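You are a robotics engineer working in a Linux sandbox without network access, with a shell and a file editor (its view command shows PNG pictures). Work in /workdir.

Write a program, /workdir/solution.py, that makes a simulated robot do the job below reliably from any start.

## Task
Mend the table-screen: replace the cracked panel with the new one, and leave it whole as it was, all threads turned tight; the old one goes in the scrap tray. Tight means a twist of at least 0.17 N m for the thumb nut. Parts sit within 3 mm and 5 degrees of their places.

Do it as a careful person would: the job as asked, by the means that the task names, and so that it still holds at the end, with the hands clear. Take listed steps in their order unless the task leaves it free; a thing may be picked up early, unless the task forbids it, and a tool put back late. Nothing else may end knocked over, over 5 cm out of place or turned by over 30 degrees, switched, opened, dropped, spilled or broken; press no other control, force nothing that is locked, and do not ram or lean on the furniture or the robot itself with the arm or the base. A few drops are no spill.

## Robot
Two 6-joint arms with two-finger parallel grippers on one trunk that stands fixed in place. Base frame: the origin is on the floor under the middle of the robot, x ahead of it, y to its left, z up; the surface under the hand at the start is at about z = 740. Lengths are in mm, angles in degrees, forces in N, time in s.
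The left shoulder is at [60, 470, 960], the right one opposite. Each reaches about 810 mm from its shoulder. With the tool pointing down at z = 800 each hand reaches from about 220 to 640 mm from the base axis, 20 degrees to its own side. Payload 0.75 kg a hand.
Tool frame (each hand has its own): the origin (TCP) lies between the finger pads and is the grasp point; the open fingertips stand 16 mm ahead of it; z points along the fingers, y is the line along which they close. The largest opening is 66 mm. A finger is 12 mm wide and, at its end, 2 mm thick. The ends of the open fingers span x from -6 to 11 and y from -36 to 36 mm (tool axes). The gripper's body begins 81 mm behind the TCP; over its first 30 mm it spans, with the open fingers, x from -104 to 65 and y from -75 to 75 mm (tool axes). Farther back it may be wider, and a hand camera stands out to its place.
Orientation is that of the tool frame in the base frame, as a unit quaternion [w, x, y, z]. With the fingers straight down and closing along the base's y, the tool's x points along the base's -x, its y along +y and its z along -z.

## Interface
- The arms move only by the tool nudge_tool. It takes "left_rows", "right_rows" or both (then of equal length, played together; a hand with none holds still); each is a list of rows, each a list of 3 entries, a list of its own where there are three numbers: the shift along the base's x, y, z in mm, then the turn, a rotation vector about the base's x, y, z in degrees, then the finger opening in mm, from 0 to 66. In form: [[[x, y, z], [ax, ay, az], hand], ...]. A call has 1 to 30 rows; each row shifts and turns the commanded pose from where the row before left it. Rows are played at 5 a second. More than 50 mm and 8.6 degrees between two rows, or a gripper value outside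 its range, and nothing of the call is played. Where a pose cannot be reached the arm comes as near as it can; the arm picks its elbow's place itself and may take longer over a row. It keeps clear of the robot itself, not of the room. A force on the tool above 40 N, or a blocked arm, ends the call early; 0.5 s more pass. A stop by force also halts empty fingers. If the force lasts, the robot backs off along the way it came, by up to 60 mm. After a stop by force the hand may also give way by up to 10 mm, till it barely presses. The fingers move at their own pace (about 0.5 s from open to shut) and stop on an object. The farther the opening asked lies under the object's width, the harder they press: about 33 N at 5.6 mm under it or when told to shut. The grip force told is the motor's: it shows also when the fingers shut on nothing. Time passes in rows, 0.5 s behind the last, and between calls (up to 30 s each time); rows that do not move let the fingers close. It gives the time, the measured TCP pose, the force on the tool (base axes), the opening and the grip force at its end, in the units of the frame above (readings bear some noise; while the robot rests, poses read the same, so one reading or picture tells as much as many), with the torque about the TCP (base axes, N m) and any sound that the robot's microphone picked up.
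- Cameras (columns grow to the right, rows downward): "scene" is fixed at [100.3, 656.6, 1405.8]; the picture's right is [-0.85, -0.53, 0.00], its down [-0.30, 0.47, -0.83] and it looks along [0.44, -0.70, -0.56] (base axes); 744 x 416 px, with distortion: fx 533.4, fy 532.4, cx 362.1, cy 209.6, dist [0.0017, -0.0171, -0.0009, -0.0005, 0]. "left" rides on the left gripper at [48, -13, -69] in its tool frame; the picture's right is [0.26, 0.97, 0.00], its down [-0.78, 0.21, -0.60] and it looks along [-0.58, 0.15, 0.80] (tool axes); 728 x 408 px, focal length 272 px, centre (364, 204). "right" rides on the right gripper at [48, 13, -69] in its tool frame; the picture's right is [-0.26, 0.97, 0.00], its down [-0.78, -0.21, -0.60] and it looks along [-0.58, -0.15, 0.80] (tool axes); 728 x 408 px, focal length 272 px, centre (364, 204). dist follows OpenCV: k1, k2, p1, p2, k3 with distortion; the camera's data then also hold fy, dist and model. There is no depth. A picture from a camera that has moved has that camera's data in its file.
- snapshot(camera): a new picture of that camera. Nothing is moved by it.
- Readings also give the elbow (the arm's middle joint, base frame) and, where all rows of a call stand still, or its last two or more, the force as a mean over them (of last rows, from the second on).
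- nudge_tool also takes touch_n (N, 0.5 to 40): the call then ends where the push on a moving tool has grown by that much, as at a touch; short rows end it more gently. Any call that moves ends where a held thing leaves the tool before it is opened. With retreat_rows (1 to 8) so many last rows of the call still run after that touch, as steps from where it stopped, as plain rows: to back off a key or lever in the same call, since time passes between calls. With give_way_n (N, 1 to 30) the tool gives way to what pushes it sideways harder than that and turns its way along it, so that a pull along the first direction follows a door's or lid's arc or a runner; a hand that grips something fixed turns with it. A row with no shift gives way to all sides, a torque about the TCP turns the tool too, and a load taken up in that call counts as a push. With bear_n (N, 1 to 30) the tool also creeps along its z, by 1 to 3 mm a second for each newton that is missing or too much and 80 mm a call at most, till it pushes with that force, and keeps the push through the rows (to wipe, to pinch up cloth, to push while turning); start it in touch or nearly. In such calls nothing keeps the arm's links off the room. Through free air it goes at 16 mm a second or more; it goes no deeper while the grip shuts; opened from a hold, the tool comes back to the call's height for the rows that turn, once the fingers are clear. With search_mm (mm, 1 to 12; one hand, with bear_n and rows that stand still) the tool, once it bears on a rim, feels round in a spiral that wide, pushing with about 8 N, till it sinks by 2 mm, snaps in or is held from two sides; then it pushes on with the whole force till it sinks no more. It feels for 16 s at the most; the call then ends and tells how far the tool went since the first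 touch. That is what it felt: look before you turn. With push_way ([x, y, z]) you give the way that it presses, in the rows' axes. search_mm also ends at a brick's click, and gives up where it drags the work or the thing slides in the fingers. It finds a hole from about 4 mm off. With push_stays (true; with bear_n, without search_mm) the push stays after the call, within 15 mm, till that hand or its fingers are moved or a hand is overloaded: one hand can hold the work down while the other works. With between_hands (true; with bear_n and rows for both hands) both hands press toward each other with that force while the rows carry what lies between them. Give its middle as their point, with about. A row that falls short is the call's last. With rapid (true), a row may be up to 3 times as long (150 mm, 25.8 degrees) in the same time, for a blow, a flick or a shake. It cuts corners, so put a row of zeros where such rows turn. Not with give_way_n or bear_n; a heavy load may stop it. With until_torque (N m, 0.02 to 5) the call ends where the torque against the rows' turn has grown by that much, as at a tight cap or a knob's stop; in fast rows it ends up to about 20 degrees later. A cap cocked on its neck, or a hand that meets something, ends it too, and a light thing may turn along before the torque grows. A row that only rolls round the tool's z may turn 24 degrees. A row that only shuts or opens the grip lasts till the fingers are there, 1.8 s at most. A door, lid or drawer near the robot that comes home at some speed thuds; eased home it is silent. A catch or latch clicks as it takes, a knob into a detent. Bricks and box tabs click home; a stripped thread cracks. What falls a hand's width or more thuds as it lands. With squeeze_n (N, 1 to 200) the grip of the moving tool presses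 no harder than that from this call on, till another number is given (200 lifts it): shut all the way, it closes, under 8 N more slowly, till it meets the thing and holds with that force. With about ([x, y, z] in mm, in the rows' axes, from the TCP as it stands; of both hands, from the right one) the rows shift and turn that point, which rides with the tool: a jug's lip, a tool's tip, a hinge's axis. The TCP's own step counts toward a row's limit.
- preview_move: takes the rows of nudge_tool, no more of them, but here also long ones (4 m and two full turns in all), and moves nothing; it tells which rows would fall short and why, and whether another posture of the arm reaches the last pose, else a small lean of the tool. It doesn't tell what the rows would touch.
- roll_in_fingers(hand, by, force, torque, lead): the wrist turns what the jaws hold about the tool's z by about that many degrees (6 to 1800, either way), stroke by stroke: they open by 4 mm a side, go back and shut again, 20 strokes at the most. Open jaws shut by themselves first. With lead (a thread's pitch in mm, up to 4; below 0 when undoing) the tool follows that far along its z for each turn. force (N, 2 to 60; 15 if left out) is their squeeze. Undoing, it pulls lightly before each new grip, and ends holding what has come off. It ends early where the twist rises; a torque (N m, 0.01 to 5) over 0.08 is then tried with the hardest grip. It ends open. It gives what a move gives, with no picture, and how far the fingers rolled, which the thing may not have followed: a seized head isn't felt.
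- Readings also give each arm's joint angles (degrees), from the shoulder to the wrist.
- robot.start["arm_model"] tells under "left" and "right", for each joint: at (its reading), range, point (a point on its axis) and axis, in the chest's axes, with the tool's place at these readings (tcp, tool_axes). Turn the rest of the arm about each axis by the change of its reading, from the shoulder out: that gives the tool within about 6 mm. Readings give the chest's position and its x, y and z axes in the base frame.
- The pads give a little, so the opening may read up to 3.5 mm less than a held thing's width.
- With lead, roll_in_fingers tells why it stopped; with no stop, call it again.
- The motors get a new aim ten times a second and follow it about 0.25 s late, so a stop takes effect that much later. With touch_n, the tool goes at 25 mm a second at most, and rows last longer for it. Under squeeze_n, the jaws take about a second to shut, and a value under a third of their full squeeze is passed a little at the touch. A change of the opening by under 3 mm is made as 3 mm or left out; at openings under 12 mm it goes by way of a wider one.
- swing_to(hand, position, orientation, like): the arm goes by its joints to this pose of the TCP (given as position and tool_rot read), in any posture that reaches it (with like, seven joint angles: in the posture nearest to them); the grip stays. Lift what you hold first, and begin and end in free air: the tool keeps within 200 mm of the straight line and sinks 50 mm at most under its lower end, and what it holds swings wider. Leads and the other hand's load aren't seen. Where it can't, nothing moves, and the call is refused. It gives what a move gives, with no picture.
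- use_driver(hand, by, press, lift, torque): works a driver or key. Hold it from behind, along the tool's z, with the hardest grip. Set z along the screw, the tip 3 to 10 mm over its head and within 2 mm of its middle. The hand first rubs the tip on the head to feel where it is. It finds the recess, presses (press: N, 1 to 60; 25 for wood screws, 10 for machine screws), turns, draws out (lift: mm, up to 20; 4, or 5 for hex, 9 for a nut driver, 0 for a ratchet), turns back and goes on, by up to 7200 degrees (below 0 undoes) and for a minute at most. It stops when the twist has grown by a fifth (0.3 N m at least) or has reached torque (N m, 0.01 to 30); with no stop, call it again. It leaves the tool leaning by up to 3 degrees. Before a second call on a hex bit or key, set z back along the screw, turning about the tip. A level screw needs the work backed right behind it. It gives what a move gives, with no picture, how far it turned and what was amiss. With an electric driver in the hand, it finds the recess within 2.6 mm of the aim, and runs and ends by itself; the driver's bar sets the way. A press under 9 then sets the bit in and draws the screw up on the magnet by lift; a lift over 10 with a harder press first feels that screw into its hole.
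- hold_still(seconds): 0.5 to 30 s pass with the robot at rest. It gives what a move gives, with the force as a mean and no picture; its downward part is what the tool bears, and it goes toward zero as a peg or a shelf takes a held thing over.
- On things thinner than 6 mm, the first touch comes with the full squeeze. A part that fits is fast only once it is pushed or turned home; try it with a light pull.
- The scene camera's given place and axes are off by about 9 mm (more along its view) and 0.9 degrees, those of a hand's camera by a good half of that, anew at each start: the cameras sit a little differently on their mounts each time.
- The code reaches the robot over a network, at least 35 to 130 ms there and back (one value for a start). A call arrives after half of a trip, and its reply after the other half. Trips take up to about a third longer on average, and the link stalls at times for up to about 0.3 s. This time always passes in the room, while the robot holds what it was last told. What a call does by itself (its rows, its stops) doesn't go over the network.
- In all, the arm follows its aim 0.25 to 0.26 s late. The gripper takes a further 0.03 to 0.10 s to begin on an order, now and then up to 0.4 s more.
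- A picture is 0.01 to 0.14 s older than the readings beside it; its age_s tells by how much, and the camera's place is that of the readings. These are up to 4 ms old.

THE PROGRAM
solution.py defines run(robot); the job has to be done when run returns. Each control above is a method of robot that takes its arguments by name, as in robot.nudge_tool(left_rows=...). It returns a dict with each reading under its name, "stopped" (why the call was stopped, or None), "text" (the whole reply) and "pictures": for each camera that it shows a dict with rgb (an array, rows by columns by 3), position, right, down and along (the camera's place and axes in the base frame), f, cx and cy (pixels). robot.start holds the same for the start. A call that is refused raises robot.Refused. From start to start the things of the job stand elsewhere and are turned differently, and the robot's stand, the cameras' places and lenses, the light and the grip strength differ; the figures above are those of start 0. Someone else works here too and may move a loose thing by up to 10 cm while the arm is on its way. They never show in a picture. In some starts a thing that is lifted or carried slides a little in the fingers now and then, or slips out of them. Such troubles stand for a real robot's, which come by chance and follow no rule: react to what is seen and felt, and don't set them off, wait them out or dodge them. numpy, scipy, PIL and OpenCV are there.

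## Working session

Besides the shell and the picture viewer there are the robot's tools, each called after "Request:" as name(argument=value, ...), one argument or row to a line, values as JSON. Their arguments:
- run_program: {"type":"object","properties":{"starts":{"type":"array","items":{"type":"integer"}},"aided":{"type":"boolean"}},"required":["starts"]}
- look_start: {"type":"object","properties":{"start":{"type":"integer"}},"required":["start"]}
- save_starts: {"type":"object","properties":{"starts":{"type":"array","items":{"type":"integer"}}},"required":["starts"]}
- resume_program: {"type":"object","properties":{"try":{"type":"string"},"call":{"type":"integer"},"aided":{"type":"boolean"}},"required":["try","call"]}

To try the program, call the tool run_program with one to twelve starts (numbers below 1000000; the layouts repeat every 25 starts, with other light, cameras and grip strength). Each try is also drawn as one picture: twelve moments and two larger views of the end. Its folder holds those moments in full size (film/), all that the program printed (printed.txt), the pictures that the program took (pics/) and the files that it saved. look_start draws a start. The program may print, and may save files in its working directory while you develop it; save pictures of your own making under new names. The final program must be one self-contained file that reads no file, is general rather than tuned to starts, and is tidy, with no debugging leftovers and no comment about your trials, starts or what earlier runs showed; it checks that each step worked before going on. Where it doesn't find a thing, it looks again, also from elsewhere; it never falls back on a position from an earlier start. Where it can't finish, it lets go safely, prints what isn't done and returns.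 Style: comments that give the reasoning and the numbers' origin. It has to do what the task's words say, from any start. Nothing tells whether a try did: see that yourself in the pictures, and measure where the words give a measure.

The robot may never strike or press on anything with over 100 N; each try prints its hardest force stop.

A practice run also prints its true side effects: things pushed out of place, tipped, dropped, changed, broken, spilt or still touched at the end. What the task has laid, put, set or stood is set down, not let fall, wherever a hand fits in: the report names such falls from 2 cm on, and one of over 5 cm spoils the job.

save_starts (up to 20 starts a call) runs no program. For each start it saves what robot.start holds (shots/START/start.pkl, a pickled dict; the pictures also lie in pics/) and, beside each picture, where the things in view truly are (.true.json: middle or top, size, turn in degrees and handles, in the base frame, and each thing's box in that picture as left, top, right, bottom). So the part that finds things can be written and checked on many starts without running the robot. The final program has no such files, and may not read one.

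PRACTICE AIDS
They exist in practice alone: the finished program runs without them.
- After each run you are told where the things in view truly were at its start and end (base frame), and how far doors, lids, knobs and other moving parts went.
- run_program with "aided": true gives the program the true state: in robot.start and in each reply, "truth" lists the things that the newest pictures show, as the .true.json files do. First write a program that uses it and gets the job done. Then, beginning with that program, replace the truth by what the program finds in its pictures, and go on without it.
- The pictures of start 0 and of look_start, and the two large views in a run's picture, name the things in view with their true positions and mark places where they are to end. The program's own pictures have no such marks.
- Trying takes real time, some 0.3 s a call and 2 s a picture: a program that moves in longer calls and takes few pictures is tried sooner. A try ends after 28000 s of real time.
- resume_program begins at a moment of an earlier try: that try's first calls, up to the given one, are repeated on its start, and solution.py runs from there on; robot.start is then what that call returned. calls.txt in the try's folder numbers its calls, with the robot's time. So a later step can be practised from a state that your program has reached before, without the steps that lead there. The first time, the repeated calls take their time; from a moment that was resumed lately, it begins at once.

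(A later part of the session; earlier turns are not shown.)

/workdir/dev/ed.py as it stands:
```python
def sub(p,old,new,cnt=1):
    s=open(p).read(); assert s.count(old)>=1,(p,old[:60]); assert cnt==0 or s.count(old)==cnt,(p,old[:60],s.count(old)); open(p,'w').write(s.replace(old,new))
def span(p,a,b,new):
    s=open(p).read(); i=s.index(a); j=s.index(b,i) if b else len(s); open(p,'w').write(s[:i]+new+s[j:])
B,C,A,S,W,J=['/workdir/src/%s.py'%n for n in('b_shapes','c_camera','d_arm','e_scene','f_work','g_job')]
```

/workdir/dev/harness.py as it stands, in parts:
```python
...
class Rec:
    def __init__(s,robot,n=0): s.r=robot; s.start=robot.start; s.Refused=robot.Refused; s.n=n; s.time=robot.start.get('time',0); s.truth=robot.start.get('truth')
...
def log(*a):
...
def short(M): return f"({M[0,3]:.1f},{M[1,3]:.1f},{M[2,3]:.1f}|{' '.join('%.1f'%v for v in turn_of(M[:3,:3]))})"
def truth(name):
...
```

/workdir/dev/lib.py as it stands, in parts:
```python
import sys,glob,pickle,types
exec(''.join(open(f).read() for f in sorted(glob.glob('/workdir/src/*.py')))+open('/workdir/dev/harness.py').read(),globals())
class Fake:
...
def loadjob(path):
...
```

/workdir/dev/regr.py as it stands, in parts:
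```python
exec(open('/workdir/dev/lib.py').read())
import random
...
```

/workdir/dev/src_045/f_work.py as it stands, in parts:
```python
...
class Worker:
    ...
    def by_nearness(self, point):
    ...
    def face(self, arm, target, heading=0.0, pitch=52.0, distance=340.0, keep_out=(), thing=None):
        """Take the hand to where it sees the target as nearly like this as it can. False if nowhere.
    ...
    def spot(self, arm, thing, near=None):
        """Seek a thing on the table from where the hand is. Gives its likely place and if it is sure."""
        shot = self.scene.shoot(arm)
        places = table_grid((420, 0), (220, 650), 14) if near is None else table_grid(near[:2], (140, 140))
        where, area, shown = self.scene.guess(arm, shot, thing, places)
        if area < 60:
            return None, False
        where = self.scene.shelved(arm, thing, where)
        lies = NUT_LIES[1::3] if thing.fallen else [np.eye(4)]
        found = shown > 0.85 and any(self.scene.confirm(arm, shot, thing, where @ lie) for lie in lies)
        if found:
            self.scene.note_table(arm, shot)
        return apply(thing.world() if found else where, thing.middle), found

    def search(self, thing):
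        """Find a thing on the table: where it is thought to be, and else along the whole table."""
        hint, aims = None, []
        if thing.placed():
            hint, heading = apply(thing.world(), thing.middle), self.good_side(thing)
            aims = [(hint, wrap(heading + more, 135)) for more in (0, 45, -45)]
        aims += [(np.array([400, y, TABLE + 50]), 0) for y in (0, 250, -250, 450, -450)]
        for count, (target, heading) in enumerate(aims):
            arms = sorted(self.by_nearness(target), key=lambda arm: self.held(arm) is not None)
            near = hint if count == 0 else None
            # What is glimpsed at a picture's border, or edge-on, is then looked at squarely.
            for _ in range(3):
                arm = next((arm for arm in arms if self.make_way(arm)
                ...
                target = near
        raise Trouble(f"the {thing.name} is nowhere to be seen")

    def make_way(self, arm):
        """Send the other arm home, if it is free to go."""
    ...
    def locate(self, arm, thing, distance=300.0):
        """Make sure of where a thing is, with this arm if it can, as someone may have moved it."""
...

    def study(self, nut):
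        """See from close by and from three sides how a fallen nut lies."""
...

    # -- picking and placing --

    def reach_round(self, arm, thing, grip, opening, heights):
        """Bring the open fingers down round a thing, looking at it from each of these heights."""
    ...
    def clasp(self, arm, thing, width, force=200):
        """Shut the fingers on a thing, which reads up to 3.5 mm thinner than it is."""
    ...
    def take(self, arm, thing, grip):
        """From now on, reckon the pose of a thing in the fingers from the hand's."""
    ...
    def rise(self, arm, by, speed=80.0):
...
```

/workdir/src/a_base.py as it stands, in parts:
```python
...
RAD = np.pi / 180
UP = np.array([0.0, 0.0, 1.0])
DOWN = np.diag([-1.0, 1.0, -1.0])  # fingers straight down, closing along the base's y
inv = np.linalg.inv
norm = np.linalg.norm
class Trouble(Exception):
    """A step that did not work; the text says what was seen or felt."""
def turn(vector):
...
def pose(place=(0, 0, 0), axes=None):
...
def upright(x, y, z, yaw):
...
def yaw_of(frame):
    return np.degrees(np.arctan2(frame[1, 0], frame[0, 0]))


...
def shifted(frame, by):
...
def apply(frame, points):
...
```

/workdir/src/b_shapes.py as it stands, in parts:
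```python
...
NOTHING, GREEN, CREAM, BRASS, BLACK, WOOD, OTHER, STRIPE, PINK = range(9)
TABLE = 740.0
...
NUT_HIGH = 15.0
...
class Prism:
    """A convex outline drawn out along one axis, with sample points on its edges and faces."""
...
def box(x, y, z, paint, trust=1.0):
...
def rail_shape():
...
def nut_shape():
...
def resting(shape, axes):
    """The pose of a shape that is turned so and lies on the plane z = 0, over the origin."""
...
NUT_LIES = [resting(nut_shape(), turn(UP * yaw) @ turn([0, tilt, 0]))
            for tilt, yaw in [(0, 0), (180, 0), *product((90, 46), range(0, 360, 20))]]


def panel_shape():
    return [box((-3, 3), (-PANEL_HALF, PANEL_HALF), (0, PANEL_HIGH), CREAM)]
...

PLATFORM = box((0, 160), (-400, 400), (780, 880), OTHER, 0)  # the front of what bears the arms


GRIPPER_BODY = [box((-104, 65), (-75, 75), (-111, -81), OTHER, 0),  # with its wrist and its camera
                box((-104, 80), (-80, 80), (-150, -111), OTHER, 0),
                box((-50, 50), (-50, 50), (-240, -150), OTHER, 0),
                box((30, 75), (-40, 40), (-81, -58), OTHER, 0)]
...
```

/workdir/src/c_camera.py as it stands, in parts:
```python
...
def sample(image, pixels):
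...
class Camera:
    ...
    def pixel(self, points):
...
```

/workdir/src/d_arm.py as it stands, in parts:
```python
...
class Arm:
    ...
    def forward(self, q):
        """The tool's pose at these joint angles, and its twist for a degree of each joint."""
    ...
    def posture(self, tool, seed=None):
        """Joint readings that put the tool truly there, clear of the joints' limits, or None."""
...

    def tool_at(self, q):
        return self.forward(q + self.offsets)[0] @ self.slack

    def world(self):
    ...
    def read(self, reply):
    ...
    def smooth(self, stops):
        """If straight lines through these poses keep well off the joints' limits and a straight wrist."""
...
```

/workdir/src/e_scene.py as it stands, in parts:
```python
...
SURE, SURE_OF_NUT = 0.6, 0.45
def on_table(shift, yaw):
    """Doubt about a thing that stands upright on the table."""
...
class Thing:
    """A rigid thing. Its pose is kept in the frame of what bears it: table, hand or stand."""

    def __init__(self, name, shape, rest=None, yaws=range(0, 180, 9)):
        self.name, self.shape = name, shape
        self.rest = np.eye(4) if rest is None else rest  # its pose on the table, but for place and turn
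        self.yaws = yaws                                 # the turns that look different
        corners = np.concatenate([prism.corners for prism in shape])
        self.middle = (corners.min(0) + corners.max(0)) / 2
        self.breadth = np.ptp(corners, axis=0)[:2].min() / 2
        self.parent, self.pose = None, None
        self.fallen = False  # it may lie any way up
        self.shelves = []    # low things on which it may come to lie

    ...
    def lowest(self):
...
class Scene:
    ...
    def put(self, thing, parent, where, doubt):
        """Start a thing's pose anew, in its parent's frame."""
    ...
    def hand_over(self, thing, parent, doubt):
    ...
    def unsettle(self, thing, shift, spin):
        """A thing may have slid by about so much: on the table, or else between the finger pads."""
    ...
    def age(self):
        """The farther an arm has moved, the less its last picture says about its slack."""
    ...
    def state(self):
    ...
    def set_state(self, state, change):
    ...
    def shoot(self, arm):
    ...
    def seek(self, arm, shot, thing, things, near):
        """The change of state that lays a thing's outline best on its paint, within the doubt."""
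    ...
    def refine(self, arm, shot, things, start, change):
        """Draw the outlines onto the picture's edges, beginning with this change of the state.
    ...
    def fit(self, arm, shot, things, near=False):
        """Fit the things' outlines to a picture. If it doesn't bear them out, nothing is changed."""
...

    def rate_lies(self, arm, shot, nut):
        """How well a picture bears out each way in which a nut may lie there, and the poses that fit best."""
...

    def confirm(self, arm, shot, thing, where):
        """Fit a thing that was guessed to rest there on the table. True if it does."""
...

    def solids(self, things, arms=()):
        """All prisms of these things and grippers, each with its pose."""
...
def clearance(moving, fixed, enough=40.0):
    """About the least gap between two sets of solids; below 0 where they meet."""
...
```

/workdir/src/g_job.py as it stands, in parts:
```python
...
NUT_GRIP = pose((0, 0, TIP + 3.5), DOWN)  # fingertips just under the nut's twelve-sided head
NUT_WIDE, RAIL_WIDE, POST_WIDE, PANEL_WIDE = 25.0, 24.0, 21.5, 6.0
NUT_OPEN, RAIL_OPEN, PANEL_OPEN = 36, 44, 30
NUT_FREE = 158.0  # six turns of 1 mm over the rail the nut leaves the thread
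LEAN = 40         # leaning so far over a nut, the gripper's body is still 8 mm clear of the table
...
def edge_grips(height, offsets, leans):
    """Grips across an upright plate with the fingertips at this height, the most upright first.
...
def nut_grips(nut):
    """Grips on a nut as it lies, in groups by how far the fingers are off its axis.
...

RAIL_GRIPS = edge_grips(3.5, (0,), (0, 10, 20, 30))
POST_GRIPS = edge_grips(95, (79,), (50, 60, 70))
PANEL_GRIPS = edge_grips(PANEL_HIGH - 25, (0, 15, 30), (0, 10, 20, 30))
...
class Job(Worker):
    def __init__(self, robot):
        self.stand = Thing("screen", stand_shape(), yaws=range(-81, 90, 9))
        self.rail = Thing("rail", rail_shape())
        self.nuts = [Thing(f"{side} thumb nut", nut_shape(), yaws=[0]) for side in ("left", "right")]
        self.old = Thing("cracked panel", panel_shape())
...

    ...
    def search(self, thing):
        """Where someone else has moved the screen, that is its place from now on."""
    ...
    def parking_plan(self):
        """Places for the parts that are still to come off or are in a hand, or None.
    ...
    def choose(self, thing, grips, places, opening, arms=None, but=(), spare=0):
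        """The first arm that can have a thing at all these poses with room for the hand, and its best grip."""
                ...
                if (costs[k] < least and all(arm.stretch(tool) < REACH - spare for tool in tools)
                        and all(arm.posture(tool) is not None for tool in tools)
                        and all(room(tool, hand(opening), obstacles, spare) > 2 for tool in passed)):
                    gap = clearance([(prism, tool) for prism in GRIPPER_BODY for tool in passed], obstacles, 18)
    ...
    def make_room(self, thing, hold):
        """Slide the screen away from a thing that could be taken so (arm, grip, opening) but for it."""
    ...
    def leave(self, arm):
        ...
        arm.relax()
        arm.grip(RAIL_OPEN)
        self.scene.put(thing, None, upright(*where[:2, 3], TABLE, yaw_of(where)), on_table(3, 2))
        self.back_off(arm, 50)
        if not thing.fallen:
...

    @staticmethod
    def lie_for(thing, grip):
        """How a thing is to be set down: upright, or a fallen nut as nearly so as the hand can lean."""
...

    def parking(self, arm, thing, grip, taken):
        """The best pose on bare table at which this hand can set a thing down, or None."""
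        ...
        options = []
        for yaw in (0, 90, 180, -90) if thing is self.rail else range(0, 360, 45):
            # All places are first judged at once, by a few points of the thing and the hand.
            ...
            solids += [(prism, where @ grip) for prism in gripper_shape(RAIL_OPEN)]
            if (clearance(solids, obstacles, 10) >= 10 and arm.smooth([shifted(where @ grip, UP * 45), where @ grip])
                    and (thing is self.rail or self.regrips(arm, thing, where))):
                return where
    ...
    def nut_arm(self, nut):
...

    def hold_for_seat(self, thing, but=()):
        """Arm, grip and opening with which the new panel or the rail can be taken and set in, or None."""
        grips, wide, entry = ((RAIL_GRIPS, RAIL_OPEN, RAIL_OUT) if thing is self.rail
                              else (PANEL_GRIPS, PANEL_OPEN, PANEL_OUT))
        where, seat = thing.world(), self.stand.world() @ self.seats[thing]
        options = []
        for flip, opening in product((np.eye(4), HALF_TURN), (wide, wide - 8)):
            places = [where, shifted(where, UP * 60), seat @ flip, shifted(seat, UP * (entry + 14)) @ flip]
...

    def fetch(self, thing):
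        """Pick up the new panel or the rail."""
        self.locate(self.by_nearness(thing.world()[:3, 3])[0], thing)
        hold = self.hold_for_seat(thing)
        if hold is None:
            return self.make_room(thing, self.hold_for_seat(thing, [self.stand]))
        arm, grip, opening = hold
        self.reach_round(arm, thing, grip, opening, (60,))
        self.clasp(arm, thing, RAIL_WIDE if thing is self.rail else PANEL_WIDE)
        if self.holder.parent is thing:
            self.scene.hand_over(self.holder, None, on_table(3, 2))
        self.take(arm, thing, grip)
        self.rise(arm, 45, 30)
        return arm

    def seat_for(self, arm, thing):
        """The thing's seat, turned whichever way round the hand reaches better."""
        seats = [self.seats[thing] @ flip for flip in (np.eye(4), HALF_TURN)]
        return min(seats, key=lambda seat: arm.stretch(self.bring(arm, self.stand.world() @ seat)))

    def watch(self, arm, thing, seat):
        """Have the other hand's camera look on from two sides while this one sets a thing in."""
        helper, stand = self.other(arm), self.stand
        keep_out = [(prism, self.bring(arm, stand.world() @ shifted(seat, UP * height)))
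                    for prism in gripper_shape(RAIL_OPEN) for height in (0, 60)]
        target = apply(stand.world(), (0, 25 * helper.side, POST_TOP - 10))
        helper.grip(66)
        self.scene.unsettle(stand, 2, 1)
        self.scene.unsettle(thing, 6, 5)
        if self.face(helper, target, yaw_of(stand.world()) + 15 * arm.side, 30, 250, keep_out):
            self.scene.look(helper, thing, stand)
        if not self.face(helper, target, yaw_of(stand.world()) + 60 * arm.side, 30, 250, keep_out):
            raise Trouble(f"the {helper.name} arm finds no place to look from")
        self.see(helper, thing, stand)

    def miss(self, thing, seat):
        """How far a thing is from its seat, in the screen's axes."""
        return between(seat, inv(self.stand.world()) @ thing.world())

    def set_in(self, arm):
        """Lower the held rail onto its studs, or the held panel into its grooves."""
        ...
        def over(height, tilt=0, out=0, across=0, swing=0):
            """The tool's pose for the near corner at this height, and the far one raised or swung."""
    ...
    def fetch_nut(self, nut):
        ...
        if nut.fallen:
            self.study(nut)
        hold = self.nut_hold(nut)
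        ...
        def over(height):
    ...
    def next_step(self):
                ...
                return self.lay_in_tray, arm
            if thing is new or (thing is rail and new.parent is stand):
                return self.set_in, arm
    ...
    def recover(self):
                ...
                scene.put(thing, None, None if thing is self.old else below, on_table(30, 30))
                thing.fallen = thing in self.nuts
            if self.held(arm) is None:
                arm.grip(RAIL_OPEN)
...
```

```bash
cd /workdir; rm -rf dev/src_046; cp -r src dev/src_046; cat > /tmp/e.py <<'E'
exec(open('/workdir/dev/ed.py').read())
sub('/workdir/src/a_base.py','''    return np.degrees(np.arctan2(frame[1, 0], frame[0, 0]))''','''    """The turn about the vertical, told by the y axis, which stays level when a thing rolls over."""
    return np.degrees(np.arctan2(-frame[0, 1], frame[1, 1]))''')
sub(B,'''            for tilt, yaw in [(0, 0), (180, 0), *product((90, 46), range(0, 360, 20))]]
''','''            for tilt, yaw in [(0, 0), (180, 0), *product((90, 46), range(0, 360, 20))]]
# So does the rail, with its bar for the head and its crest for the collar.
RAIL_LIES = [resting(rail_shape(), turn([0, tilt, 0])) for tilt in (0, 90, -90, 112, -112, 180)]
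''')
sub(B,'''PLATFORM = box((0, 160), (-400, 400), (780, 880), OTHER, 0)  # the front of what bears the arms

''','''PLATFORM = box((0, 160), (-400, 400), (780, 880), OTHER, 0)  # the front of what bears the arms
# The robot itself keeps these points of a hand beyond x = 176 or over z = 838, as its readings go.
# That matches what preview_move tells near the platform to about 3 mm.
GUARDED = np.r_[box((-22, 62), (-78, 78), (-150, -76), OTHER).points,
                Prism([(-39, 16), (39, 16), (71, -76), (-71, -76)], (-25, 30), OTHER, 0).points]
''')
sub(A,'''    def tool_at(self, q):''','''    def reaches(self, tool):
        """If there is a posture for this pose, and the robot lets the hand so near to its platform."""
        q = self.posture(tool)
        return q is not None and (apply(self.forward(q)[0], GUARDED)[:, ::2] > (180, 842)).any(1).all()

    def tool_at(self, q):''')
sub(S,'''    def __init__(self, name, shape, rest=None, yaws=range(0, 180, 9)):
        self.name, self.shape = name, shape
''','''    def __init__(self, name, shape, rest=None, yaws=range(0, 180, 9), lies=()):
        self.name, self.shape = name, shape
''')
sub(S,'''        self.yaws = yaws                                 # the turns that look different
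''','''        self.yaws = yaws                                 # the turns that look different
        self.lies = lies                                 # how it may come to rest after a fall
''')
sub(S,'''        self.fallen = False  # it may lie any way up
''','''        self.fallen = False  # it may lie any way up, or is held so that it first has to be set down
''')
span(S,'    def rate_lies(','    def confirm(','''    def rate_lies(self, arm, shot, thing, lies):
        """How well a picture bears out each way in which a thing may lie there, and the poses that fit best."""
        self.age()
        place, marks, poses = (*apply(thing.world(), thing.middle)[:2], thing.lowest()), [], []
        circle = turn(np.outer(range(0, 360, 30), UP))[:, 0]
        for lie in lies:
            self.put(thing, None, shifted(lie, place), [0.01] * 6)
            self.unsettle(thing, 5, 6)
            start = self.state()
            marks.append(self.refine(arm, shot, [thing], start, self.seek(arm, shot, thing, [thing], False))[0])
            poses.append(thing.pose)
            if thing.lies is NUT_LIES:
                # Upright or upside down, the outline is just the head's; but the dark bore is elsewhere.
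                view = inv(arm.world() @ arm.camera.mount) @ thing.pose
                facing = -view[:3, 2] @ view[:3, 3] / norm(view[:3, 3])
                view = view @ pose(UP * NUT_HIGH * (facing > 0))
                inner, outer = (sample(shot.rgb.sum(2), arm.camera.pixel(apply(view, radius * circle))).mean() + 10
                                for radius in (1.7, 4.5))
                marks[-1] += 0.25 * np.clip(np.log(outer / inner), 0, 1.5) * (abs(facing) > 0.4)
            self.set_state(start, np.zeros(len(self.cov)))
        log('  lies', np.array(marks))
        return np.maximum(marks, 0), poses

''')
sub(W,'''        lies = NUT_LIES[1::3] if thing.fallen else [np.eye(4)]
''','''        lies = [np.eye(4)] if not thing.fallen else NUT_LIES[1::3] if thing.lies is NUT_LIES else thing.lies
''')
sub(W,'''        raise Trouble(f"the {thing.name} is nowhere to be seen")''','''        thing.fallen = bool(thing.lies)
        raise Trouble(f"the {thing.name} is nowhere to be seen")''')
span(W,'    def study(','    # -- picking and placing --','''    def study(self, thing, distance):
        """See from close by and from three sides how a fallen thing lies."""
        scene, marks, views = self.scene, 0, 0
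        lies = [upright(0, 0, 0, yaw_of(thing.world())) @ lie for lie in thing.lies]
        for heading, pitch in ((-45, 50), (45, 50), (0, 65)):
            target = apply(thing.world(), thing.middle)
            for arm in self.by_nearness(target):
                if self.make_way(arm) and self.face(arm, target, heading, pitch, distance, thing=thing):
                    shot = scene.shoot(arm)
                    more, poses = scene.rate_lies(arm, shot, thing, lies)
                    marks, views = marks + more, views + 1
                    scene.put(thing, None, poses[marks.argmax()], [0.01] * 6)
                    scene.unsettle(thing, 3, 5)
                    scene.fit(arm, shot, [thing])
                    log('lie', marks.argmax(), np.sort(marks)[-4:], np.argsort(marks)[-4:], short(thing.world()), truth('thumb nut' if 'nut' in thing.name else 'rail'))
                    break
        if np.max(marks) <= SURE_OF_NUT * views:
            raise Trouble(f"the {thing.name} isn't seen well enough to tell how it lies")

''')
sub(J,'''RAIL_GRIPS = edge_grips(3.5, (0,), (0, 10, 20, 30))
''','''def spare_grips(rail):
    """Grips that only serve to bring the rail into the open: grips, the hand's roll about it, and its width.

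    A bar on its side is taken beside the crest. On that, or on the crest, the pads overlap so far that
    they turn the rail square to themselves; so the hand may come rolled, away from what is in its way.
    """
    quarters = round(np.degrees(np.arctan2(-rail.world()[2, 0], rail.world()[2, 2])) / 90)
    bar, crest = pose(UP * 6, turn([0, -90 * quarters, 0])), pose(UP * 19.5)
    holds = ([(bar, (62, 85), BAR_HIGH)] if quarters % 2 else
             [(crest, (0,), CREST_WIDE)] * (quarters == 0) + [(bar, (0, 30, 62, 85), RAIL_WIDE)])
    return [([middle @ grip for grip in edge_grips(-2.5, offsets, (0, 10, 20, 30))],
             middle @ pose(axes=turn([0, roll, 0])) @ inv(middle), width)
            for middle, offsets, width in holds for roll in ((0, 15, -15) if width < RAIL_WIDE else (0,))]


RAIL_GRIPS = edge_grips(3.5, (0,), (0, 10, 20, 30))
''')
sub(J,'''NUT_WIDE, RAIL_WIDE, POST_WIDE, PANEL_WIDE = 25.0, 24.0, 21.5, 6.0
''','''NUT_WIDE, RAIL_WIDE, BAR_HIGH, CREST_WIDE, POST_WIDE, PANEL_WIDE = 25.0, 24.0, 12.0, 11.0, 21.5, 6.0
''')
sub(J,'Thing("rail", rail_shape())','Thing("rail", rail_shape(), lies=RAIL_LIES)')
sub(J,'nut_shape(), yaws=[0]) for side','nut_shape(), yaws=[0], lies=NUT_LIES) for side')
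sub(J,'''                        and all(arm.posture(tool) is not None for tool in tools)
''','''                        and all(map(arm.reaches, tools))
''')
sub(J,'''        arm.grip(RAIL_OPEN)
        self.scene.put(thing, None, upright(*where[:2, 3], TABLE, yaw_of(where)), on_table(3, 2))
''','''        arm.grip(RAIL_OPEN if abs(arm.world()[2, 1]) < 0.3 else arm.width + 12)  # one finger may lie under it
        self.scene.put(thing, None, upright(*where[:2, 3], TABLE, yaw_of(where)), on_table(3, 2))
''')
span(J,'''    @staticmethod
    def lie_for(''','    def parking(','''    def lie_for(self, thing, grip):
        """How a thing is to be set down: upright, or a fallen one as nearly so as the hand can lean.

        Tilted by 45 degrees, the rail is 10 past its balance, and sinks onto its underside.
        """
        if not thing.fallen:
            return np.eye(4)
        if thing is self.rail:
            turns = (turn([0, tilt, 0]) for tilt in (0, 45, -45, 135))
            return resting(thing.shape, next(axes for axes in turns if axes[2] @ grip[:3, 2] < -0.5))
        turns = {lean: turn([0, lean, 0]) @ DOWN @ grip[:3, :3].T for lean in range(-LEAN, LEAN + 1, 2)}
        return resting(thing.shape, turns[max(turns, key=lambda lean: turns[lean][2, 2] - abs(lean) / 1e4)])

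    def regrips(self, arm, thing, where):
        """If a thing that this hand sets down so can be taken on from there: by the best grips, or the next."""
        if not thing.fallen and (thing is self.rail or arm is self.nut_arm(thing)):
            return True
        righted = upright(*where[:2, 3], TABLE, yaw_of(where))
        if thing is self.rail:
            return self.hold_for_seat(thing, righted)
        lying, rights_itself = Thing(thing.name, thing.shape), where[2, 2] > np.cos(35 * RAD)
        lying.pose = upright(*where[:2, 3], TABLE, 0) if rights_itself else where
        grips = sum(nut_grips(lying)[:1 if rights_itself else 2], [])
        arms = [self.nut_arm(thing)] if rights_itself else self.arms
        with suppress(Trouble):
            return self.choose(thing, grips, [lying.pose], NUT_OPEN, arms, spare=8)
        return False

''')
sub(J,'''        for yaw in (0, 90, 180, -90) if thing is self.rail else range(0, 360, 45):''','''        for yaw in (0, 90, 180, -90) if thing is self.rail and not thing.fallen else range(0, 360, 45):''')
sub(J,'''            if (clearance(solids, obstacles, 10) >= 10 and arm.smooth([shifted(where @ grip, UP * 45), where @ grip])
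                    and (thing is self.rail or self.regrips(arm, thing, where))):''','''            if (clearance(solids, obstacles, 10) >= 10 and arm.reaches(where @ grip)
                    and arm.smooth([shifted(where @ grip, UP * 45), where @ grip]) and self.regrips(arm, thing, where)):''')
sub(J,'''    def hold_for_seat(self, thing, but=()):
        """Arm, grip and opening with which the new panel or the rail can be taken and set in, or None."""''','''    def hold_for_seat(self, thing, where, but=()):
        """Arm, grip and opening with which the new panel or the rail can be taken there and set in, or None."""''')
sub(J,'''        where, seat = thing.world(), self.stand.world() @ self.seats[thing]
        options = []
''','''        seat, options = self.stand.world() @ self.seats[thing], []
''')
span(J,'    def fetch(self, thing):','    def seat_for(','''    def fetch(self, thing):
        """Pick up the new panel or the rail."""
        self.locate(self.by_nearness(thing.world()[:3, 3])[0], thing)
        if thing.fallen:
            self.study(thing, 220)
        hold = self.hold_for_seat(thing, thing.world()) if thing.world()[2, 2] > 0.9 else None
        if hold is None and thing is self.rail:
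            return self.rescue_rail()
        if hold is None:
            return self.make_room(thing, self.hold_for_seat(thing, thing.world(), [self.stand]))
        arm, grip, opening = hold
        self.reach_round(arm, thing, grip, opening, (60,))
        thing.fallen = thing is self.rail  # if the fingers miss it, it is looked at more closely
        self.clasp(arm, thing, RAIL_WIDE if thing is self.rail else PANEL_WIDE)
        thing.fallen = False
        if self.holder.parent is thing:
            self.scene.hand_over(self.holder, None, on_table(3, 2))
        self.take(arm, thing, grip)
        self.rise(arm, 45, 30)

    def rescue_rail(self):
        """Pick up a rail that has rolled over or lies in a tight spot, to park it upright in the open."""
        rail = self.rail
        for but, (grips, roll, width) in product(((), [self.stand]), spare_grips(rail)):
            with suppress(Trouble):
                where, opening = rail.world() @ roll, round(width + 18)
                arm, grip = self.choose(rail, grips, [where, shifted(where, UP * 60)], opening, but=but)
                break
        else:
            raise Trouble("no grip on the rail is within reach")
        log('rescue', arm.name, width, but, short(rail.world()), short(rail.world() @ roll @ grip))
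        if but:
            return self.make_room(rail, (arm, roll @ grip, opening))
        self.reach_round(arm, rail, roll @ grip, opening, (60, 25))
        rail.fallen = True
        self.clasp(arm, rail, width)
        self.take(arm, rail, grip)
        self.rise(arm, 45, 30)

''')
sub(J,'self.study(nut)','self.study(nut, 150)')
sub(J,'''            if thing is new or (thing is rail and new.parent is stand):''','''            if thing is new or (thing is rail and new.parent is stand and not rail.fallen):''')
sub(J,'''                thing.fallen = thing in self.nuts
''','''                thing.fallen = bool(thing.lies)
''')
E
python3 /tmp/e.py; cat dev/harness.py; ls runs/04[0-9]*/ck_*t.pkl | head -50
```

```text
# ---- development harness ----
import pickle, time, os, sys
np.set_printoptions(precision=2,suppress=True,linewidth=220)
class Rec:
    def __init__(s,robot,n=0): s.r=robot; s.start=robot.start; s.Refused=robot.Refused; s.n=n; s.time=robot.start.get('time',0); s.truth=robot.start.get('truth')
    def __getattr__(s,name):
        if name.startswith('_') or name=='r': raise AttributeError(name)
        def call(**k):
            s.n+=1; r=getattr(s.r,name)(**k); s.time=r.get('time',s.time); s.last=r
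            if r.get('truth'): s.truth=r['truth']
            CALLS.append((s.n,name,{a:b for a,b in k.items()},{a:b for a,b in r.items() if a not in('pictures','text','truth')},[l for l in r['text'].split('\n') if not l.startswith(('left','right','time:','chest'))]))
            return r
        return call
    def __getstate__(s): return dict(n=s.n,time=s.time)
    def __setstate__(s,d): s.__dict__.update(d)
AB={'left thumb nut':'nutL','right thumb nut':'nutR','cracked panel':'old','new panel':'new','scrap tray':'tray'}
CALLS=[]; LAGS=[]; DEV={}
def log(*a):
    with open('log.txt','a') as f: print(f"[{DEV['rec'].n} {DEV['rec'].time:.0f}s]",*a,file=f)
def short(M): return f"({M[0,3]:.1f},{M[1,3]:.1f},{M[2,3]:.1f}|{' '.join('%.1f'%v for v in turn_of(M[:3,:3]))})"
def truth(name):
    t=DEV['rec'].truth or []; t=t if isinstance(t,list) else t['things']
    return [(x['centre'],x.get('yaw'),x.get('tilt')) for x in t if x['name']==name and 'centre' in x]
def overlay(scene,arm,shot,things,text=''):
    im=np.uint8(shot.rgb).copy(); o,own=scene.outline(arm,shot,things)
    if len(own):
        way,found=shot.find_edges(o,2)
        for p,w,f in zip(o.pixels,way,found): cv2.circle(im,tuple(np.int32(p*16)),14,(0,0,255) if f and abs(w)<1.2 else (255,0,0),-1,cv2.LINE_AA,4)
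    cv2.putText(im,text,(4,400),0,.42,(255,255,0),1,cv2.LINE_AA); return im
_fit=Scene.fit
def fit_logged(self,arm,shot,things,*a,**k):
    n=DEV['rec'].n; DEV['k']=DEV.get('k',0)+1; tag=f"{n:04d}_{DEV['k']%100:02d}{arm.name[0]}"
    if DEV.get('dump',True):
        for a_ in self.arms: a_.first_shot=None
        keep=self.__dict__.pop('shot',None)
        pickle.dump((self,self.arms.index(arm),[self.things.index(t) for t in things],cv2.imencode('.png',np.uint8(shot.rgb))[1]),open(f'L{tag}.pkl','wb'))
        self.shot=keep
    t=time.process_time(); sh=_fit(self,arm,shot,things,*a,**k)
    txt=('%.2f ' if sh else 'FAIL %.2f ')%self.share+' '.join(f"{AB.get(t.name,t.name)}:{v:.2f}/{self.seen[t]:.0f}" for t,v in self.shares.items() if self.seen[t]>0)
    if DEV.get('verbose',True): log('  fit',arm.name[0],txt,f's{self.surprise:.1f}',*[f'{AB.get(t.name,t.name)}{short(t.pose)}' for t in things if not isinstance(t.parent,Thing)])
    cv2.imwrite(f'L{tag}.jpg',overlay(self,arm,shot,things,tag+' '+txt)[...,::-1],[1,88]); return sh
Scene.fit=fit_logged
_follow=Arm.follow
def follow_logged(self,path,*a,**k):
    _follow(self,path,*a,**k)
    if DEV.get('moves'): log('  move',self.name[0],len(path),'miss',between(self.tool_at(path[-1]),self.world()))
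Arm.follow=follow_logged
def finish(): pickle.dump((CALLS,LAGS),open('calls.pkl','wb'))
def checkpoint(obj,name):
    sc=getattr(obj,'scene',obj); keep=sc.__dict__.pop('shot',None)
    pickle.dump(obj,open(f'ck_{name}.pkl','wb')); sc.shot=keep; log('CHECKPOINT',name)
def restore(robot,path):
    class U(pickle.Unpickler):
        def find_class(s,m,n): return globals()[n] if n in globals() and not m.startswith(('numpy','scipy','builtins')) else super().find_class(m,n)
    obj=U(open(path,'rb')).load(); rec=getattr(obj,'scene',obj).robot
    if robot is not None: rec.r=robot; rec.start=robot.start; rec.Refused=robot.Refused; rec.truth=robot.start.get('truth')
    if hasattr(obj,'nuts') and not hasattr(obj.stand,'fallen'):
        for t in obj.scene.things: t.fallen=False; t.shelves=[obj.stand,obj.holder] if t in obj.nuts else []
    obj.__dict__.setdefault('put_off',set())
    for a in getattr(obj,'arms',[]): a.__dict__.setdefault('missed',[])
    if hasattr(obj,'leaflet'): obj.leaflet.shape=leaflet_shape()
    DEV['rec']=rec; return obj
def register():
    import types
    m=sys.modules['solmod']=types.ModuleType('solmod')
    for n,c in list(globals().items()):
        if isinstance(c,type) and c.__module__==__name__: c.__module__='solmod'; setattr(m,n,c)
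real_run=run
def run(robot):
    register()
    try: exp(robot)
    except Exception as e:
        import traceback; log(traceback.format_exc()); print('CRASH',repr(e)[:150])
    finally: finish()

def report(job,*names):
    log('EST',*[f"{t.name}{short(t.world())}" for t in job.scene.things if t.placed() and t.name in names])
runs/040_start16/ck_109t.pkl
runs/040_start16/ck_114t.pkl
runs/040_start16/ck_119t.pkl
runs/040_start16/ck_124t.pkl
runs/040_start16/ck_129t.pkl
runs/042_start19/ck_101t.pkl
runs/042_start19/ck_160t.pkl
runs/042_start19/ck_173t.pkl
runs/042_start19/ck_179t.pkl
runs/042_start19/ck_185t.pkl
runs/042_start19/ck_191t.pkl
runs/042_start19/ck_197t.pkl
runs/042_start20/ck_103t.pkl
runs/042_start21/ck_103t.pkl
runs/042_start21/ck_389t.pkl
runs/042_start21/ck_416t.pkl
runs/042_start21/ck_444t.pkl
runs/042_start21/ck_472t.pkl
runs/042_start21/ck_500t.pkl
runs/042_start21/ck_528t.pkl
runs/042_start22/ck_102t.pkl
runs/042_start22/ck_125t.pkl
runs/042_start22/ck_142t.pkl
runs/042_start22/ck_159t.pkl
runs/042_start22/ck_176t.pkl
runs/042_start22/ck_193t.pkl
runs/042_start22/ck_210t.pkl
runs/044_start1/ck_178t.pkl
runs/044_start1/ck_192t.pkl
runs/044_start1/ck_206t.pkl
runs/044_start1/ck_220t.pkl
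runs/044_start1/ck_234t.pkl
runs/044_start1/ck_248t.pkl
runs/044_start1/ck_262t.pkl
runs/044_start16/ck_289t.pkl
runs/044_start19/ck_280t.pkl
runs/044_start2/ck_334t.pkl
runs/044_start20/ck_105t.pkl
runs/044_start20/ck_121t.pkl
runs/044_start20/ck_135t.pkl
runs/044_start20/ck_149t.pkl
runs/044_start20/ck_163t.pkl
runs/044_start20/ck_177t.pkl
runs/044_start20/ck_191t.pkl
runs/044_start22/ck_115t.pkl
runs/044_start22/ck_129t.pkl
runs/044_start22/ck_143t.pkl
runs/044_start22/ck_157t.pkl
runs/044_start22/ck_171t.pkl
runs/044_start22/ck_185t.pkl
```

```bash
cd /workdir; python3 - <<'E'
exec(open('/workdir/dev/ed.py').read())
sub('/workdir/dev/harness.py','''    obj.__dict__.setdefault('put_off',set())
''','''    obj.__dict__.setdefault('put_off',set())
    for t in obj.scene.things: t.lies=NUT_LIES if t in obj.nuts else RAIL_LIES if t is obj.rail else ()
''')
E
grep -B1 "STEP fetch rail" runs/045_start*/log.txt | grep CHECK | head -20
cat > /tmp/t.py <<'E'
import sys,time; sys.path.insert(0,'dev')
exec(open('dev/lib.py').read())
import re,collections
def log(*a): pass
rng=np.random.default_rng(int(sys.argv[1]))
cks=[]
for f in sorted(glob.glob('runs/045_start*/log.txt')):
    m=re.search(r'CHECKPOINT (\d+)\n.*STEP fetch rail',open(f).read())
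    if m: cks.append(f.replace('log.txt',f'ck_{m[1]}.pkl'))
class Done(Exception): pass
tot=collections.Counter()
for ck in cks[int(sys.argv[1])::2]:
    for k in range(8):
        job=loadjob(ck); rail=job.rail; S=job.stand.world()
        while True:
            li=rng.choice([0,0,1,2,3,4,5]); yaw=rng.normal(0,25) if k%2 else rng.uniform(-180,180)
            where=upright(rng.uniform(232,520),S[1,3]+rng.uniform(-200,200),TABLE,yaw)@RAIL_LIES[li]
            if k==0: li=0; where=upright(rng.uniform(236,250),S[1,3]+rng.uniform(-150,150),TABLE,rng.normal(0,2)); yaw=0
            rail.pose=where
            if clearance(job.scene.solids([rail]),job.scene.solids([t for t in job.scene.things if t is not rail]))>2 and apply(where,rail.shape[0].corners)[:,0].min()>215: break
        t=time.time(); got=[]
        def rr(arm,thing,grip,opening,h): arm.q=arm.posture(thing.world()@grip); got.append((arm,grip))
        job.reach_round=rr; job.locate=lambda *a,**k:None; job.clasp=lambda *a:None; job.rise=lambda *a:None
        def ms(where): got.append('room'); raise Done
        job.move_screen=ms
        try:
            job.fetch(rail); res='rescue' if rail.fallen else 'direct'
            if rail.fallen:
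                plan=job.parking_plan(); res+=' no-park' if plan is None else ''
                extra=short(plan[rail]) if plan else ''
            else: extra=''
        except Done: res='room'; extra=''
        except Trouble as e: res='TROUBLE '+str(e); extra=''
        tot[res]+=1
        print(ck[5:18],'stand',np.round(S[:2,3]),'lie',li,np.round(where[:2,3]),round(yaw),res,got and got[0]!='room' and got[0][0].name,extra,'%.1fs'%(time.time()-t),flush=True)
print(tot)
E
(OMP_NUM_THREADS=1 timeout 500 python3 /tmp/t.py 0 > /tmp/o0 2>&1 &  OMP_NUM_THREADS=1 timeout 500 python3 /tmp/t.py 1 > /tmp/o1 2>&1; wait); cat /tmp/o0 /tmp/o1
```

```text
runs/045_start101/log.txt-[342 979s] CHECKPOINT 342
runs/045_start103/log.txt-[304 765s] CHECKPOINT 304
runs/045_start103/log.txt-[317 802s] CHECKPOINT 317
runs/045_start103/log.txt-[340 861s] CHECKPOINT 340
runs/045_start104/log.txt-[274 720s] CHECKPOINT 274
runs/045_start104/log.txt-[299 791s] CHECKPOINT 299
runs/045_start104/log.txt-[307 808s] CHECKPOINT 307
runs/045_start104/log.txt-[315 824s] CHECKPOINT 315
runs/045_start104/log.txt-[323 838s] CHECKPOINT 323
runs/045_start104/log.txt-[331 852s] CHECKPOINT 331
runs/045_start104/log.txt-[339 865s] CHECKPOINT 339
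runs/045_start107/log.txt-[284 697s] CHECKPOINT 284
runs/045_start109/log.txt-[309 794s] CHECKPOINT 309
runs/045_start110/log.txt-[258 618s] CHECKPOINT 258
runs/045_start111/log.txt-[271 754s] CHECKPOINT 271
runs/045_start112/log.txt-[274 661s] CHECKPOINT 274
runs/045_start115/log.txt-[272 656s] CHECKPOINT 272
runs/045_start120/log.txt-[279 716s] CHECKPOINT 279
runs/045_start122/log.txt-[305 780s] CHECKPOINT 305
045_start101/ stand [386. 100.] lie 0 [247. 224.] 0 rescue left (340.0,440.0,739.9|0.0 0.0 0.0) 2.8s
045_start101/ stand [386. 100.] lie 4 [301. -66.] -11 rescue no-park right  1.0s
045_start101/ stand [386. 100.] lie 5 [505.  84.] 178 rescue left (347.9,440.0,764.0|-166.3 0.0 68.9) 2.1s
045_start101/ stand [386. 100.] lie 0 [275. 289.] -18 direct left  1.3s
045_start101/ stand [386. 100.] lie 0 [352. 232.] 116 rescue left (370.0,410.0,739.9|0.0 0.0 135.0) 5.7s
045_start101/ stand [386. 100.] lie 3 [273. 247.] 23 rescue left (374.4,415.6,748.3|17.7 42.6 -42.6) 1.7s
045_start101/ stand [386. 100.] lie 0 [457.  94.] 178 rescue left (370.0,410.0,739.9|0.0 0.0 -45.0) 2.9s
045_start101/ stand [386. 100.] lie 0 [257. 183.] -1 direct right  0.4s
045_start104/ stand [379. 100.] lie 0 [247.  18.] 0 rescue left (490.0,80.0,739.9|0.0 0.0 0.0) 2.4s
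045_start104/ stand [379. 100.] lie 3 [253.  65.] -11 rescue no-park right  1.9s
045_start104/ stand [379. 100.] lie 5 [481. 181.] -9 rescue left (492.1,370.0,764.0|0.0 135.0 0.0) 2.2s
045_start104/ stand [379. 100.] lie 1 [239.  90.] 3 rescue left (410.0,437.9,748.3|35.2 35.2 -84.9) 2.4s
045_start104/ stand [379. 100.] lie 1 [225. -36.] 4 rescue no-park right  0.7s
045_start104/ stand [379. 100.] lie 3 [264. 135.] 7 rescue left (484.4,415.6,748.3|17.7 42.6 -42.6) 4.8s
045_start104/ stand [379. 100.] lie 5 [290. 275.] -37 rescue left (375.6,445.6,764.0|140.8 58.3 -58.3) 2.5s
045_start104/ stand [379. 100.] lie 5 [508. 187.] 15 rescue left (375.6,445.6,764.0|140.8 58.3 -58.3) 1.7s
045_start109/ stand [432.  25.] lie 0 [247. 142.] 0 rescue left (270.0,80.0,739.9|0.0 0.0 0.0) 1.7s
045_start109/ stand [432.  25.] lie 1 [275.  77.] 11 rescue left (287.9,270.0,748.3|-68.9 0.0 166.3) 2.2s
045_start109/ stand [432.  25.] lie 0 [280. 148.] 12 direct left  0.5s
045_start109/ stand [432.  25.] lie 0 [271.  91.] 19 direct left  0.5s
045_start109/ stand [432.  25.] lie 1 [255. -26.] -9 rescue no-park right  1.2s
045_start109/ stand [432.  25.] lie 2 [272. 119.] -4 rescue left (287.9,270.0,748.3|0.0 -45.0 0.0) 2.3s
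045_start109/ stand [432.  25.] lie 5 [363. 166.] -99 rescue left (287.9,270.0,764.0|-166.3 0.0 68.9) 1.7s
045_start109/ stand [432.  25.] lie 4 [294. 131.] 4 rescue left (287.9,270.0,748.3|0.0 -45.0 0.0) 1.6s
045_start111/ stand [341. 124.] lie 0 [247. 113.] 0 TROUBLE there is no place where the arms reach all of the screen []  4.6s
045_start111/ stand [341. 124.] lie 0 [447. 111.] -7 direct left  1.7s
045_start111/ stand [341. 124.] lie 2 [449. 109.] 18 rescue left (277.9,380.0,748.3|0.0 -45.0 0.0) 2.3s
045_start111/ stand [341. 124.] lie 2 [282. 195.] -5 rescue left (287.9,360.0,748.3|0.0 -45.0 0.0) 2.0s
045_start111/ stand [341. 124.] lie 0 [468. 149.] 11 rescue left (270.0,260.0,739.9|0.0 0.0 0.0) 4.0s
045_start111/ stand [341. 124.] lie 4 [248. 254.] -2 TROUBLE no grip on the rail is within reach []  1.2s
045_start111/ stand [341. 124.] lie 5 [268. 264.] -15 rescue left (334.4,475.6,764.0|52.4 126.5 -21.7) 2.7s
045_start111/ stand [341. 124.] lie 5 [482. 131.] 5 TROUBLE no grip on the rail is within reach []  0.9s
045_start115/ stand [444. -12.] lie 0 [248.  18.] 0 rescue left (280.0,20.0,739.9|0.0 0.0 0.0) 1.9s
045_start115/ stand [444. -12.] lie 5 [ 237. -160.] -2 TROUBLE no grip on the rail is within reach []  0.9s
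045_start115/ stand [444. -12.] lie 1 [282.  65.] 16 rescue left (405.6,285.6,748.3|52.4 21.7 -126.5) 2.1s
045_start115/ stand [444. -12.] lie 4 [281. -94.] -24 rescue no-park right  1.6s
045_start115/ stand [444. -12.] lie 3 [262.  90.] 169 TROUBLE no grip on the rail is within reach []  1.3s
045_start115/ stand [444. -12.] lie 0 [276. -84.] -24 direct right  0.8s
045_start115/ stand [444. -12.] lie 3 [292.  42.] 10 rescue left (424.4,325.6,748.3|17.7 42.6 -42.6) 2.5s
045_start115/ stand [444. -12.] lie 2 [259.  95.] -15 rescue left (267.9,210.0,748.3|0.0 -45.0 0.0) 1.5s
045_start122/ stand [430.  27.] lie 0 [244. 150.] 0 rescue left (260.0,190.0,739.9|0.0 0.0 0.0) 1.5s
045_start122/ stand [430.  27.] lie 3 [270. 168.] -13 rescue left (360.0,407.9,748.3|35.2 35.2 -84.9) 1.3s
045_start122/ stand [430.  27.] lie 2 [285.  32.] 141 TROUBLE there is no place where the arms reach all of the screen []  5.6s
045_start122/ stand [430.  27.] lie 0 [235.   7.] -2 rescue left (270.0,0.0,739.9|0.0 0.0 0.0) 1.5s
045_start122/ stand [430.  27.] lie 0 [348. 102.] 161 direct right  0.7s
045_start122/ stand [430.  27.] lie 5 [237. -20.] -1 TROUBLE no grip on the rail is within reach []  0.7s
045_start122/ stand [430.  27.] lie 3 [229. -10.] -3 rescue no-park right  1.1s
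045_start122/ stand [430.  27.] lie 2 [259. -44.] -13 rescue no-park right  1.1s
Counter({'rescue': 27, 'rescue no-park': 7, 'direct': 7, 'TROUBLE no grip on the rail is within reach': 5, 'TROUBLE there is no place where the arms reach all of the screen': 2})
045_start103/ stand [440. -32.] lie 0 [240. -55.] 0 rescue right (270.0,-30.0,739.9|0.0 0.0 0.0) 1.2s
045_start103/ stand [440. -32.] lie 1 [327. -49.] 31 rescue no-park right  1.8s
045_start103/ stand [440. -32.] lie 4 [274.  35.] -168 rescue left (360.0,247.9,748.3|35.2 -35.2 84.9) 2.0s
045_start103/ stand [440. -32.] lie 3 [247. 150.] 15 rescue left (350.0,247.9,748.3|35.2 35.2 -84.9) 1.3s
045_start103/ stand [440. -32.] lie 4 [ 329. -167.] 91 room False  1.9s
045_start103/ stand [440. -32.] lie 3 [358. -17.] 7 rescue left (422.1,220.0,748.3|0.0 45.0 0.0) 2.3s
045_start103/ stand [440. -32.] lie 0 [368.   3.] -176 rescue left (260.0,40.0,739.9|0.0 0.0 0.0) 1.6s
045_start103/ stand [440. -32.] lie 1 [240. 141.] 1 rescue no-park right  1.1s
045_start107/ stand [380.  99.] lie 0 [248. 172.] 0 rescue left (280.0,280.0,739.9|0.0 0.0 180.0) 2.3s
045_start107/ stand [380.  99.] lie 5 [299. 282.] -5 rescue left (344.4,405.6,764.0|52.4 126.5 -21.7) 1.5s
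045_start107/ stand [380.  99.] lie 2 [447. 263.] -178 rescue left (360.0,407.9,748.3|35.2 -35.2 84.9) 1.3s
045_start107/ stand [380.  99.] lie 1 [267. 293.] -13 rescue left (360.0,407.9,748.3|35.2 35.2 -84.9) 1.4s
045_start107/ stand [380.  99.] lie 2 [320. -46.] -87 TROUBLE no grip on the rail is within reach []  2.3s
045_start107/ stand [380.  99.] lie 0 [266. 265.] -21 direct left  1.2s
045_start107/ stand [380.  99.] lie 0 [465. 168.] 169 room False  6.2s
045_start107/ stand [380.  99.] lie 4 [462. 185.] -6 TROUBLE there is no place where the arms reach all of the screen []  7.6s
045_start110/ stand [450.  -4.] lie 0 [239. -13.] 0 rescue right (280.0,-10.0,739.9|0.0 0.0 0.0) 1.1s
045_start110/ stand [450.  -4.] lie 0 [383.  30.] -2 rescue left (290.0,30.0,739.9|0.0 0.0 0.0) 2.6s
045_start110/ stand [450.  -4.] lie 1 [228.  -6.] 0 rescue no-park right  2.2s
045_start110/ stand [450.  -4.] lie 4 [294.  31.] -4 rescue left (297.9,280.0,748.3|0.0 -45.0 0.0) 2.6s
045_start110/ stand [450.  -4.] lie 0 [353. 139.] -94 direct left  0.4s
045_start110/ stand [450.  -4.] lie 1 [294.  65.] 5 rescue left (360.0,142.1,748.3|-35.2 35.2 84.9) 2.1s
045_start110/ stand [450.  -4.] lie 3 [318. -41.] -50 TROUBLE there is no place where the arms reach all of the screen []  6.8s
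045_start110/ stand [450.  -4.] lie 2 [271. -36.] 23 rescue no-park right  1.7s
045_start112/ stand [424. -40.] lie 0 [246.  47.] 0 rescue left (270.0,-10.0,739.9|0.0 0.0 0.0) 1.4s
045_start112/ stand [424. -40.] lie 3 [230.  27.] 2 rescue left (360.0,277.9,748.3|35.2 35.2 -84.9) 1.2s
045_start112/ stand [424. -40.] lie 1 [332. -55.] -156 rescue no-park right  1.8s
045_start112/ stand [424. -40.] lie 1 [249. -85.] -12 rescue no-park right  1.3s
045_start112/ stand [424. -40.] lie 0 [ 245. -113.] -8 rescue left (270.0,-80.0,739.9|0.0 0.0 0.0) 1.4s
045_start112/ stand [424. -40.] lie 1 [ 262. -171.] -4 rescue no-park right  1.4s
045_start112/ stand [424. -40.] lie 3 [ 380. -183.] 87 TROUBLE no grip on the rail is within reach []  2.1s
045_start112/ stand [424. -40.] lie 2 [284.  11.] 1 rescue left (360.0,277.9,748.3|35.2 -35.2 84.9) 1.2s
045_start120/ stand [439.  -4.] lie 0 [238.  10.] 0 rescue left (270.0,10.0,739.9|0.0 0.0 0.0) 2.7s
045_start120/ stand [439.  -4.] lie 0 [289. -32.] 0 rescue right (270.0,0.0,739.9|0.0 0.0 180.0) 1.9s
045_start120/ stand [439.  -4.] lie 1 [290. -19.] 175 rescue no-park right  1.9s
045_start120/ stand [439.  -4.] lie 5 [283. 101.] 20 rescue left (350.0,267.9,764.0|100.8 100.8 -41.8) 2.3s
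045_start120/ stand [439.  -4.] lie 2 [381.  38.] 0 rescue left (327.9,190.0,748.3|0.0 -45.0 0.0) 2.6s
045_start120/ stand [439.  -4.] lie 4 [ 260. -166.] 13 rescue no-park right  2.4s
045_start120/ stand [439.  -4.] lie 0 [320. 117.] -1 direct left  0.6s
045_start120/ stand [439.  -4.] lie 5 [303.  38.] -16 rescue left (350.0,267.9,764.0|100.8 100.8 -41.8) 2.5s
Counter({'rescue': 22, 'rescue no-park': 9, 'direct': 3, 'room': 2, 'TROUBLE no grip on the rail is within reach': 2, 'TROUBLE there is no place where the arms reach all of the screen': 2})
```

```bash
cd /workdir; cat > /tmp/e.py <<'E'
exec(open('/workdir/dev/ed.py').read())
sub(J,'(0, 15, -15) if width','(0, 18, -18) if width')
sub(J,'''        righted = upright(*where[:2, 3], TABLE, yaw_of(where))
        if thing is self.rail:
            return self.hold_for_seat(thing, righted)
''','''        if thing is self.rail:
            return where[2, 2] < 0.9 or self.hold_for_seat(thing, where)
''')
span(J,'    def rescue_rail(self):','    def seat_for(','''    def rescue_rail(self):
        """Pick up a rail that has rolled over or lies in a tight spot, to park it upright in the open."""
        rail = self.rail
        rail.fallen = True
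        for but, (grips, roll, width), arm in product(((), [self.stand]), spare_grips(rail), self.arms):
            where, opening = rail.world() @ roll, round(width + 18)
            with suppress(Trouble):
                _, grip = self.choose(rail, grips, [where, shifted(where, UP * 60)], opening, [arm], but)
                if self.parking(arm, rail, grip, []) is not None:
                    break
        else:
            raise Trouble("no grip on the rail is within reach")
        log('rescue', arm.name, width, but, short(rail.world()), short(where @ grip))
        if but:
            return self.make_room(rail, (arm, roll @ grip, opening))
        self.reach_round(arm, rail, roll @ grip, opening, (60, 25))
        self.clasp(arm, rail, width)
        self.take(arm, rail, grip)
        self.rise(arm, 45, 30)

''')
E
python3 /tmp/e.py
(OMP_NUM_THREADS=1 timeout 550 python3 /tmp/t.py 0 > /tmp/o0 2>&1 &  OMP_NUM_THREADS=1 timeout 550 python3 /tmp/t.py 1 > /tmp/o1 2>&1; wait); cat /tmp/o0 /tmp/o1 | grep -v 'rescue left\|direct'
```

```text
045_start104/ stand [379. 100.] lie 0 [247.  18.] 0 TROUBLE there is no place where the arms reach all of the screen []  7.1s
045_start104/ stand [379. 100.] lie 3 [253.  65.] -11 TROUBLE there is no place where the arms reach all of the screen []  7.6s
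045_start104/ stand [379. 100.] lie 1 [239.  90.] 3 room False  5.5s
045_start104/ stand [379. 100.] lie 1 [225. -36.] 4 TROUBLE no grip on the rail is within reach []  1.5s
045_start111/ stand [341. 124.] lie 0 [247. 113.] 0 TROUBLE there is no place where the arms reach all of the screen []  6.6s
045_start111/ stand [341. 124.] lie 4 [248. 254.] -2 TROUBLE no grip on the rail is within reach []  1.2s
045_start111/ stand [341. 124.] lie 5 [482. 131.] 5 TROUBLE no grip on the rail is within reach []  0.7s
045_start115/ stand [444. -12.] lie 5 [ 237. -160.] -2 TROUBLE no grip on the rail is within reach []  0.8s
045_start122/ stand [430.  27.] lie 2 [285.  32.] 141 TROUBLE there is no place where the arms reach all of the screen []  6.1s
045_start122/ stand [430.  27.] lie 5 [237. -20.] -1 TROUBLE no grip on the rail is within reach []  0.6s
045_start103/ stand [440. -32.] lie 1 [327. -49.] 31 TROUBLE there is no place where the arms reach all of the screen []  7.7s
045_start103/ stand [440. -32.] lie 4 [ 329. -167.] 91 TROUBLE no grip on the rail is within reach []  2.5s
045_start107/ stand [380.  99.] lie 2 [320. -46.] -87 TROUBLE no grip on the rail is within reach []  2.5s
045_start107/ stand [380.  99.] lie 0 [465. 168.] 169 room False  6.8s
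045_start107/ stand [380.  99.] lie 4 [462. 185.] -6 TROUBLE there is no place where the arms reach all of the screen []  7.6s
045_start110/ stand [450.  -4.] lie 3 [318. -41.] -50 TROUBLE there is no place where the arms reach all of the screen []  7.5s
045_start110/ stand [450.  -4.] lie 2 [271. -36.] 23 TROUBLE no grip on the rail is within reach []  4.4s
045_start112/ stand [424. -40.] lie 1 [332. -55.] -156 TROUBLE no grip on the rail is within reach []  4.1s
045_start112/ stand [424. -40.] lie 3 [ 380. -183.] 87 TROUBLE no grip on the rail is within reach []  2.1s
045_start120/ stand [439.  -4.] lie 0 [289. -32.] 0 rescue right (270.0,0.0,739.9|0.0 0.0 180.0) 2.7s
045_start120/ stand [439.  -4.] lie 4 [ 260. -166.] 13 rescue right (345.6,204.4,748.3|-17.7 -42.6 -42.6) 1.4s
```

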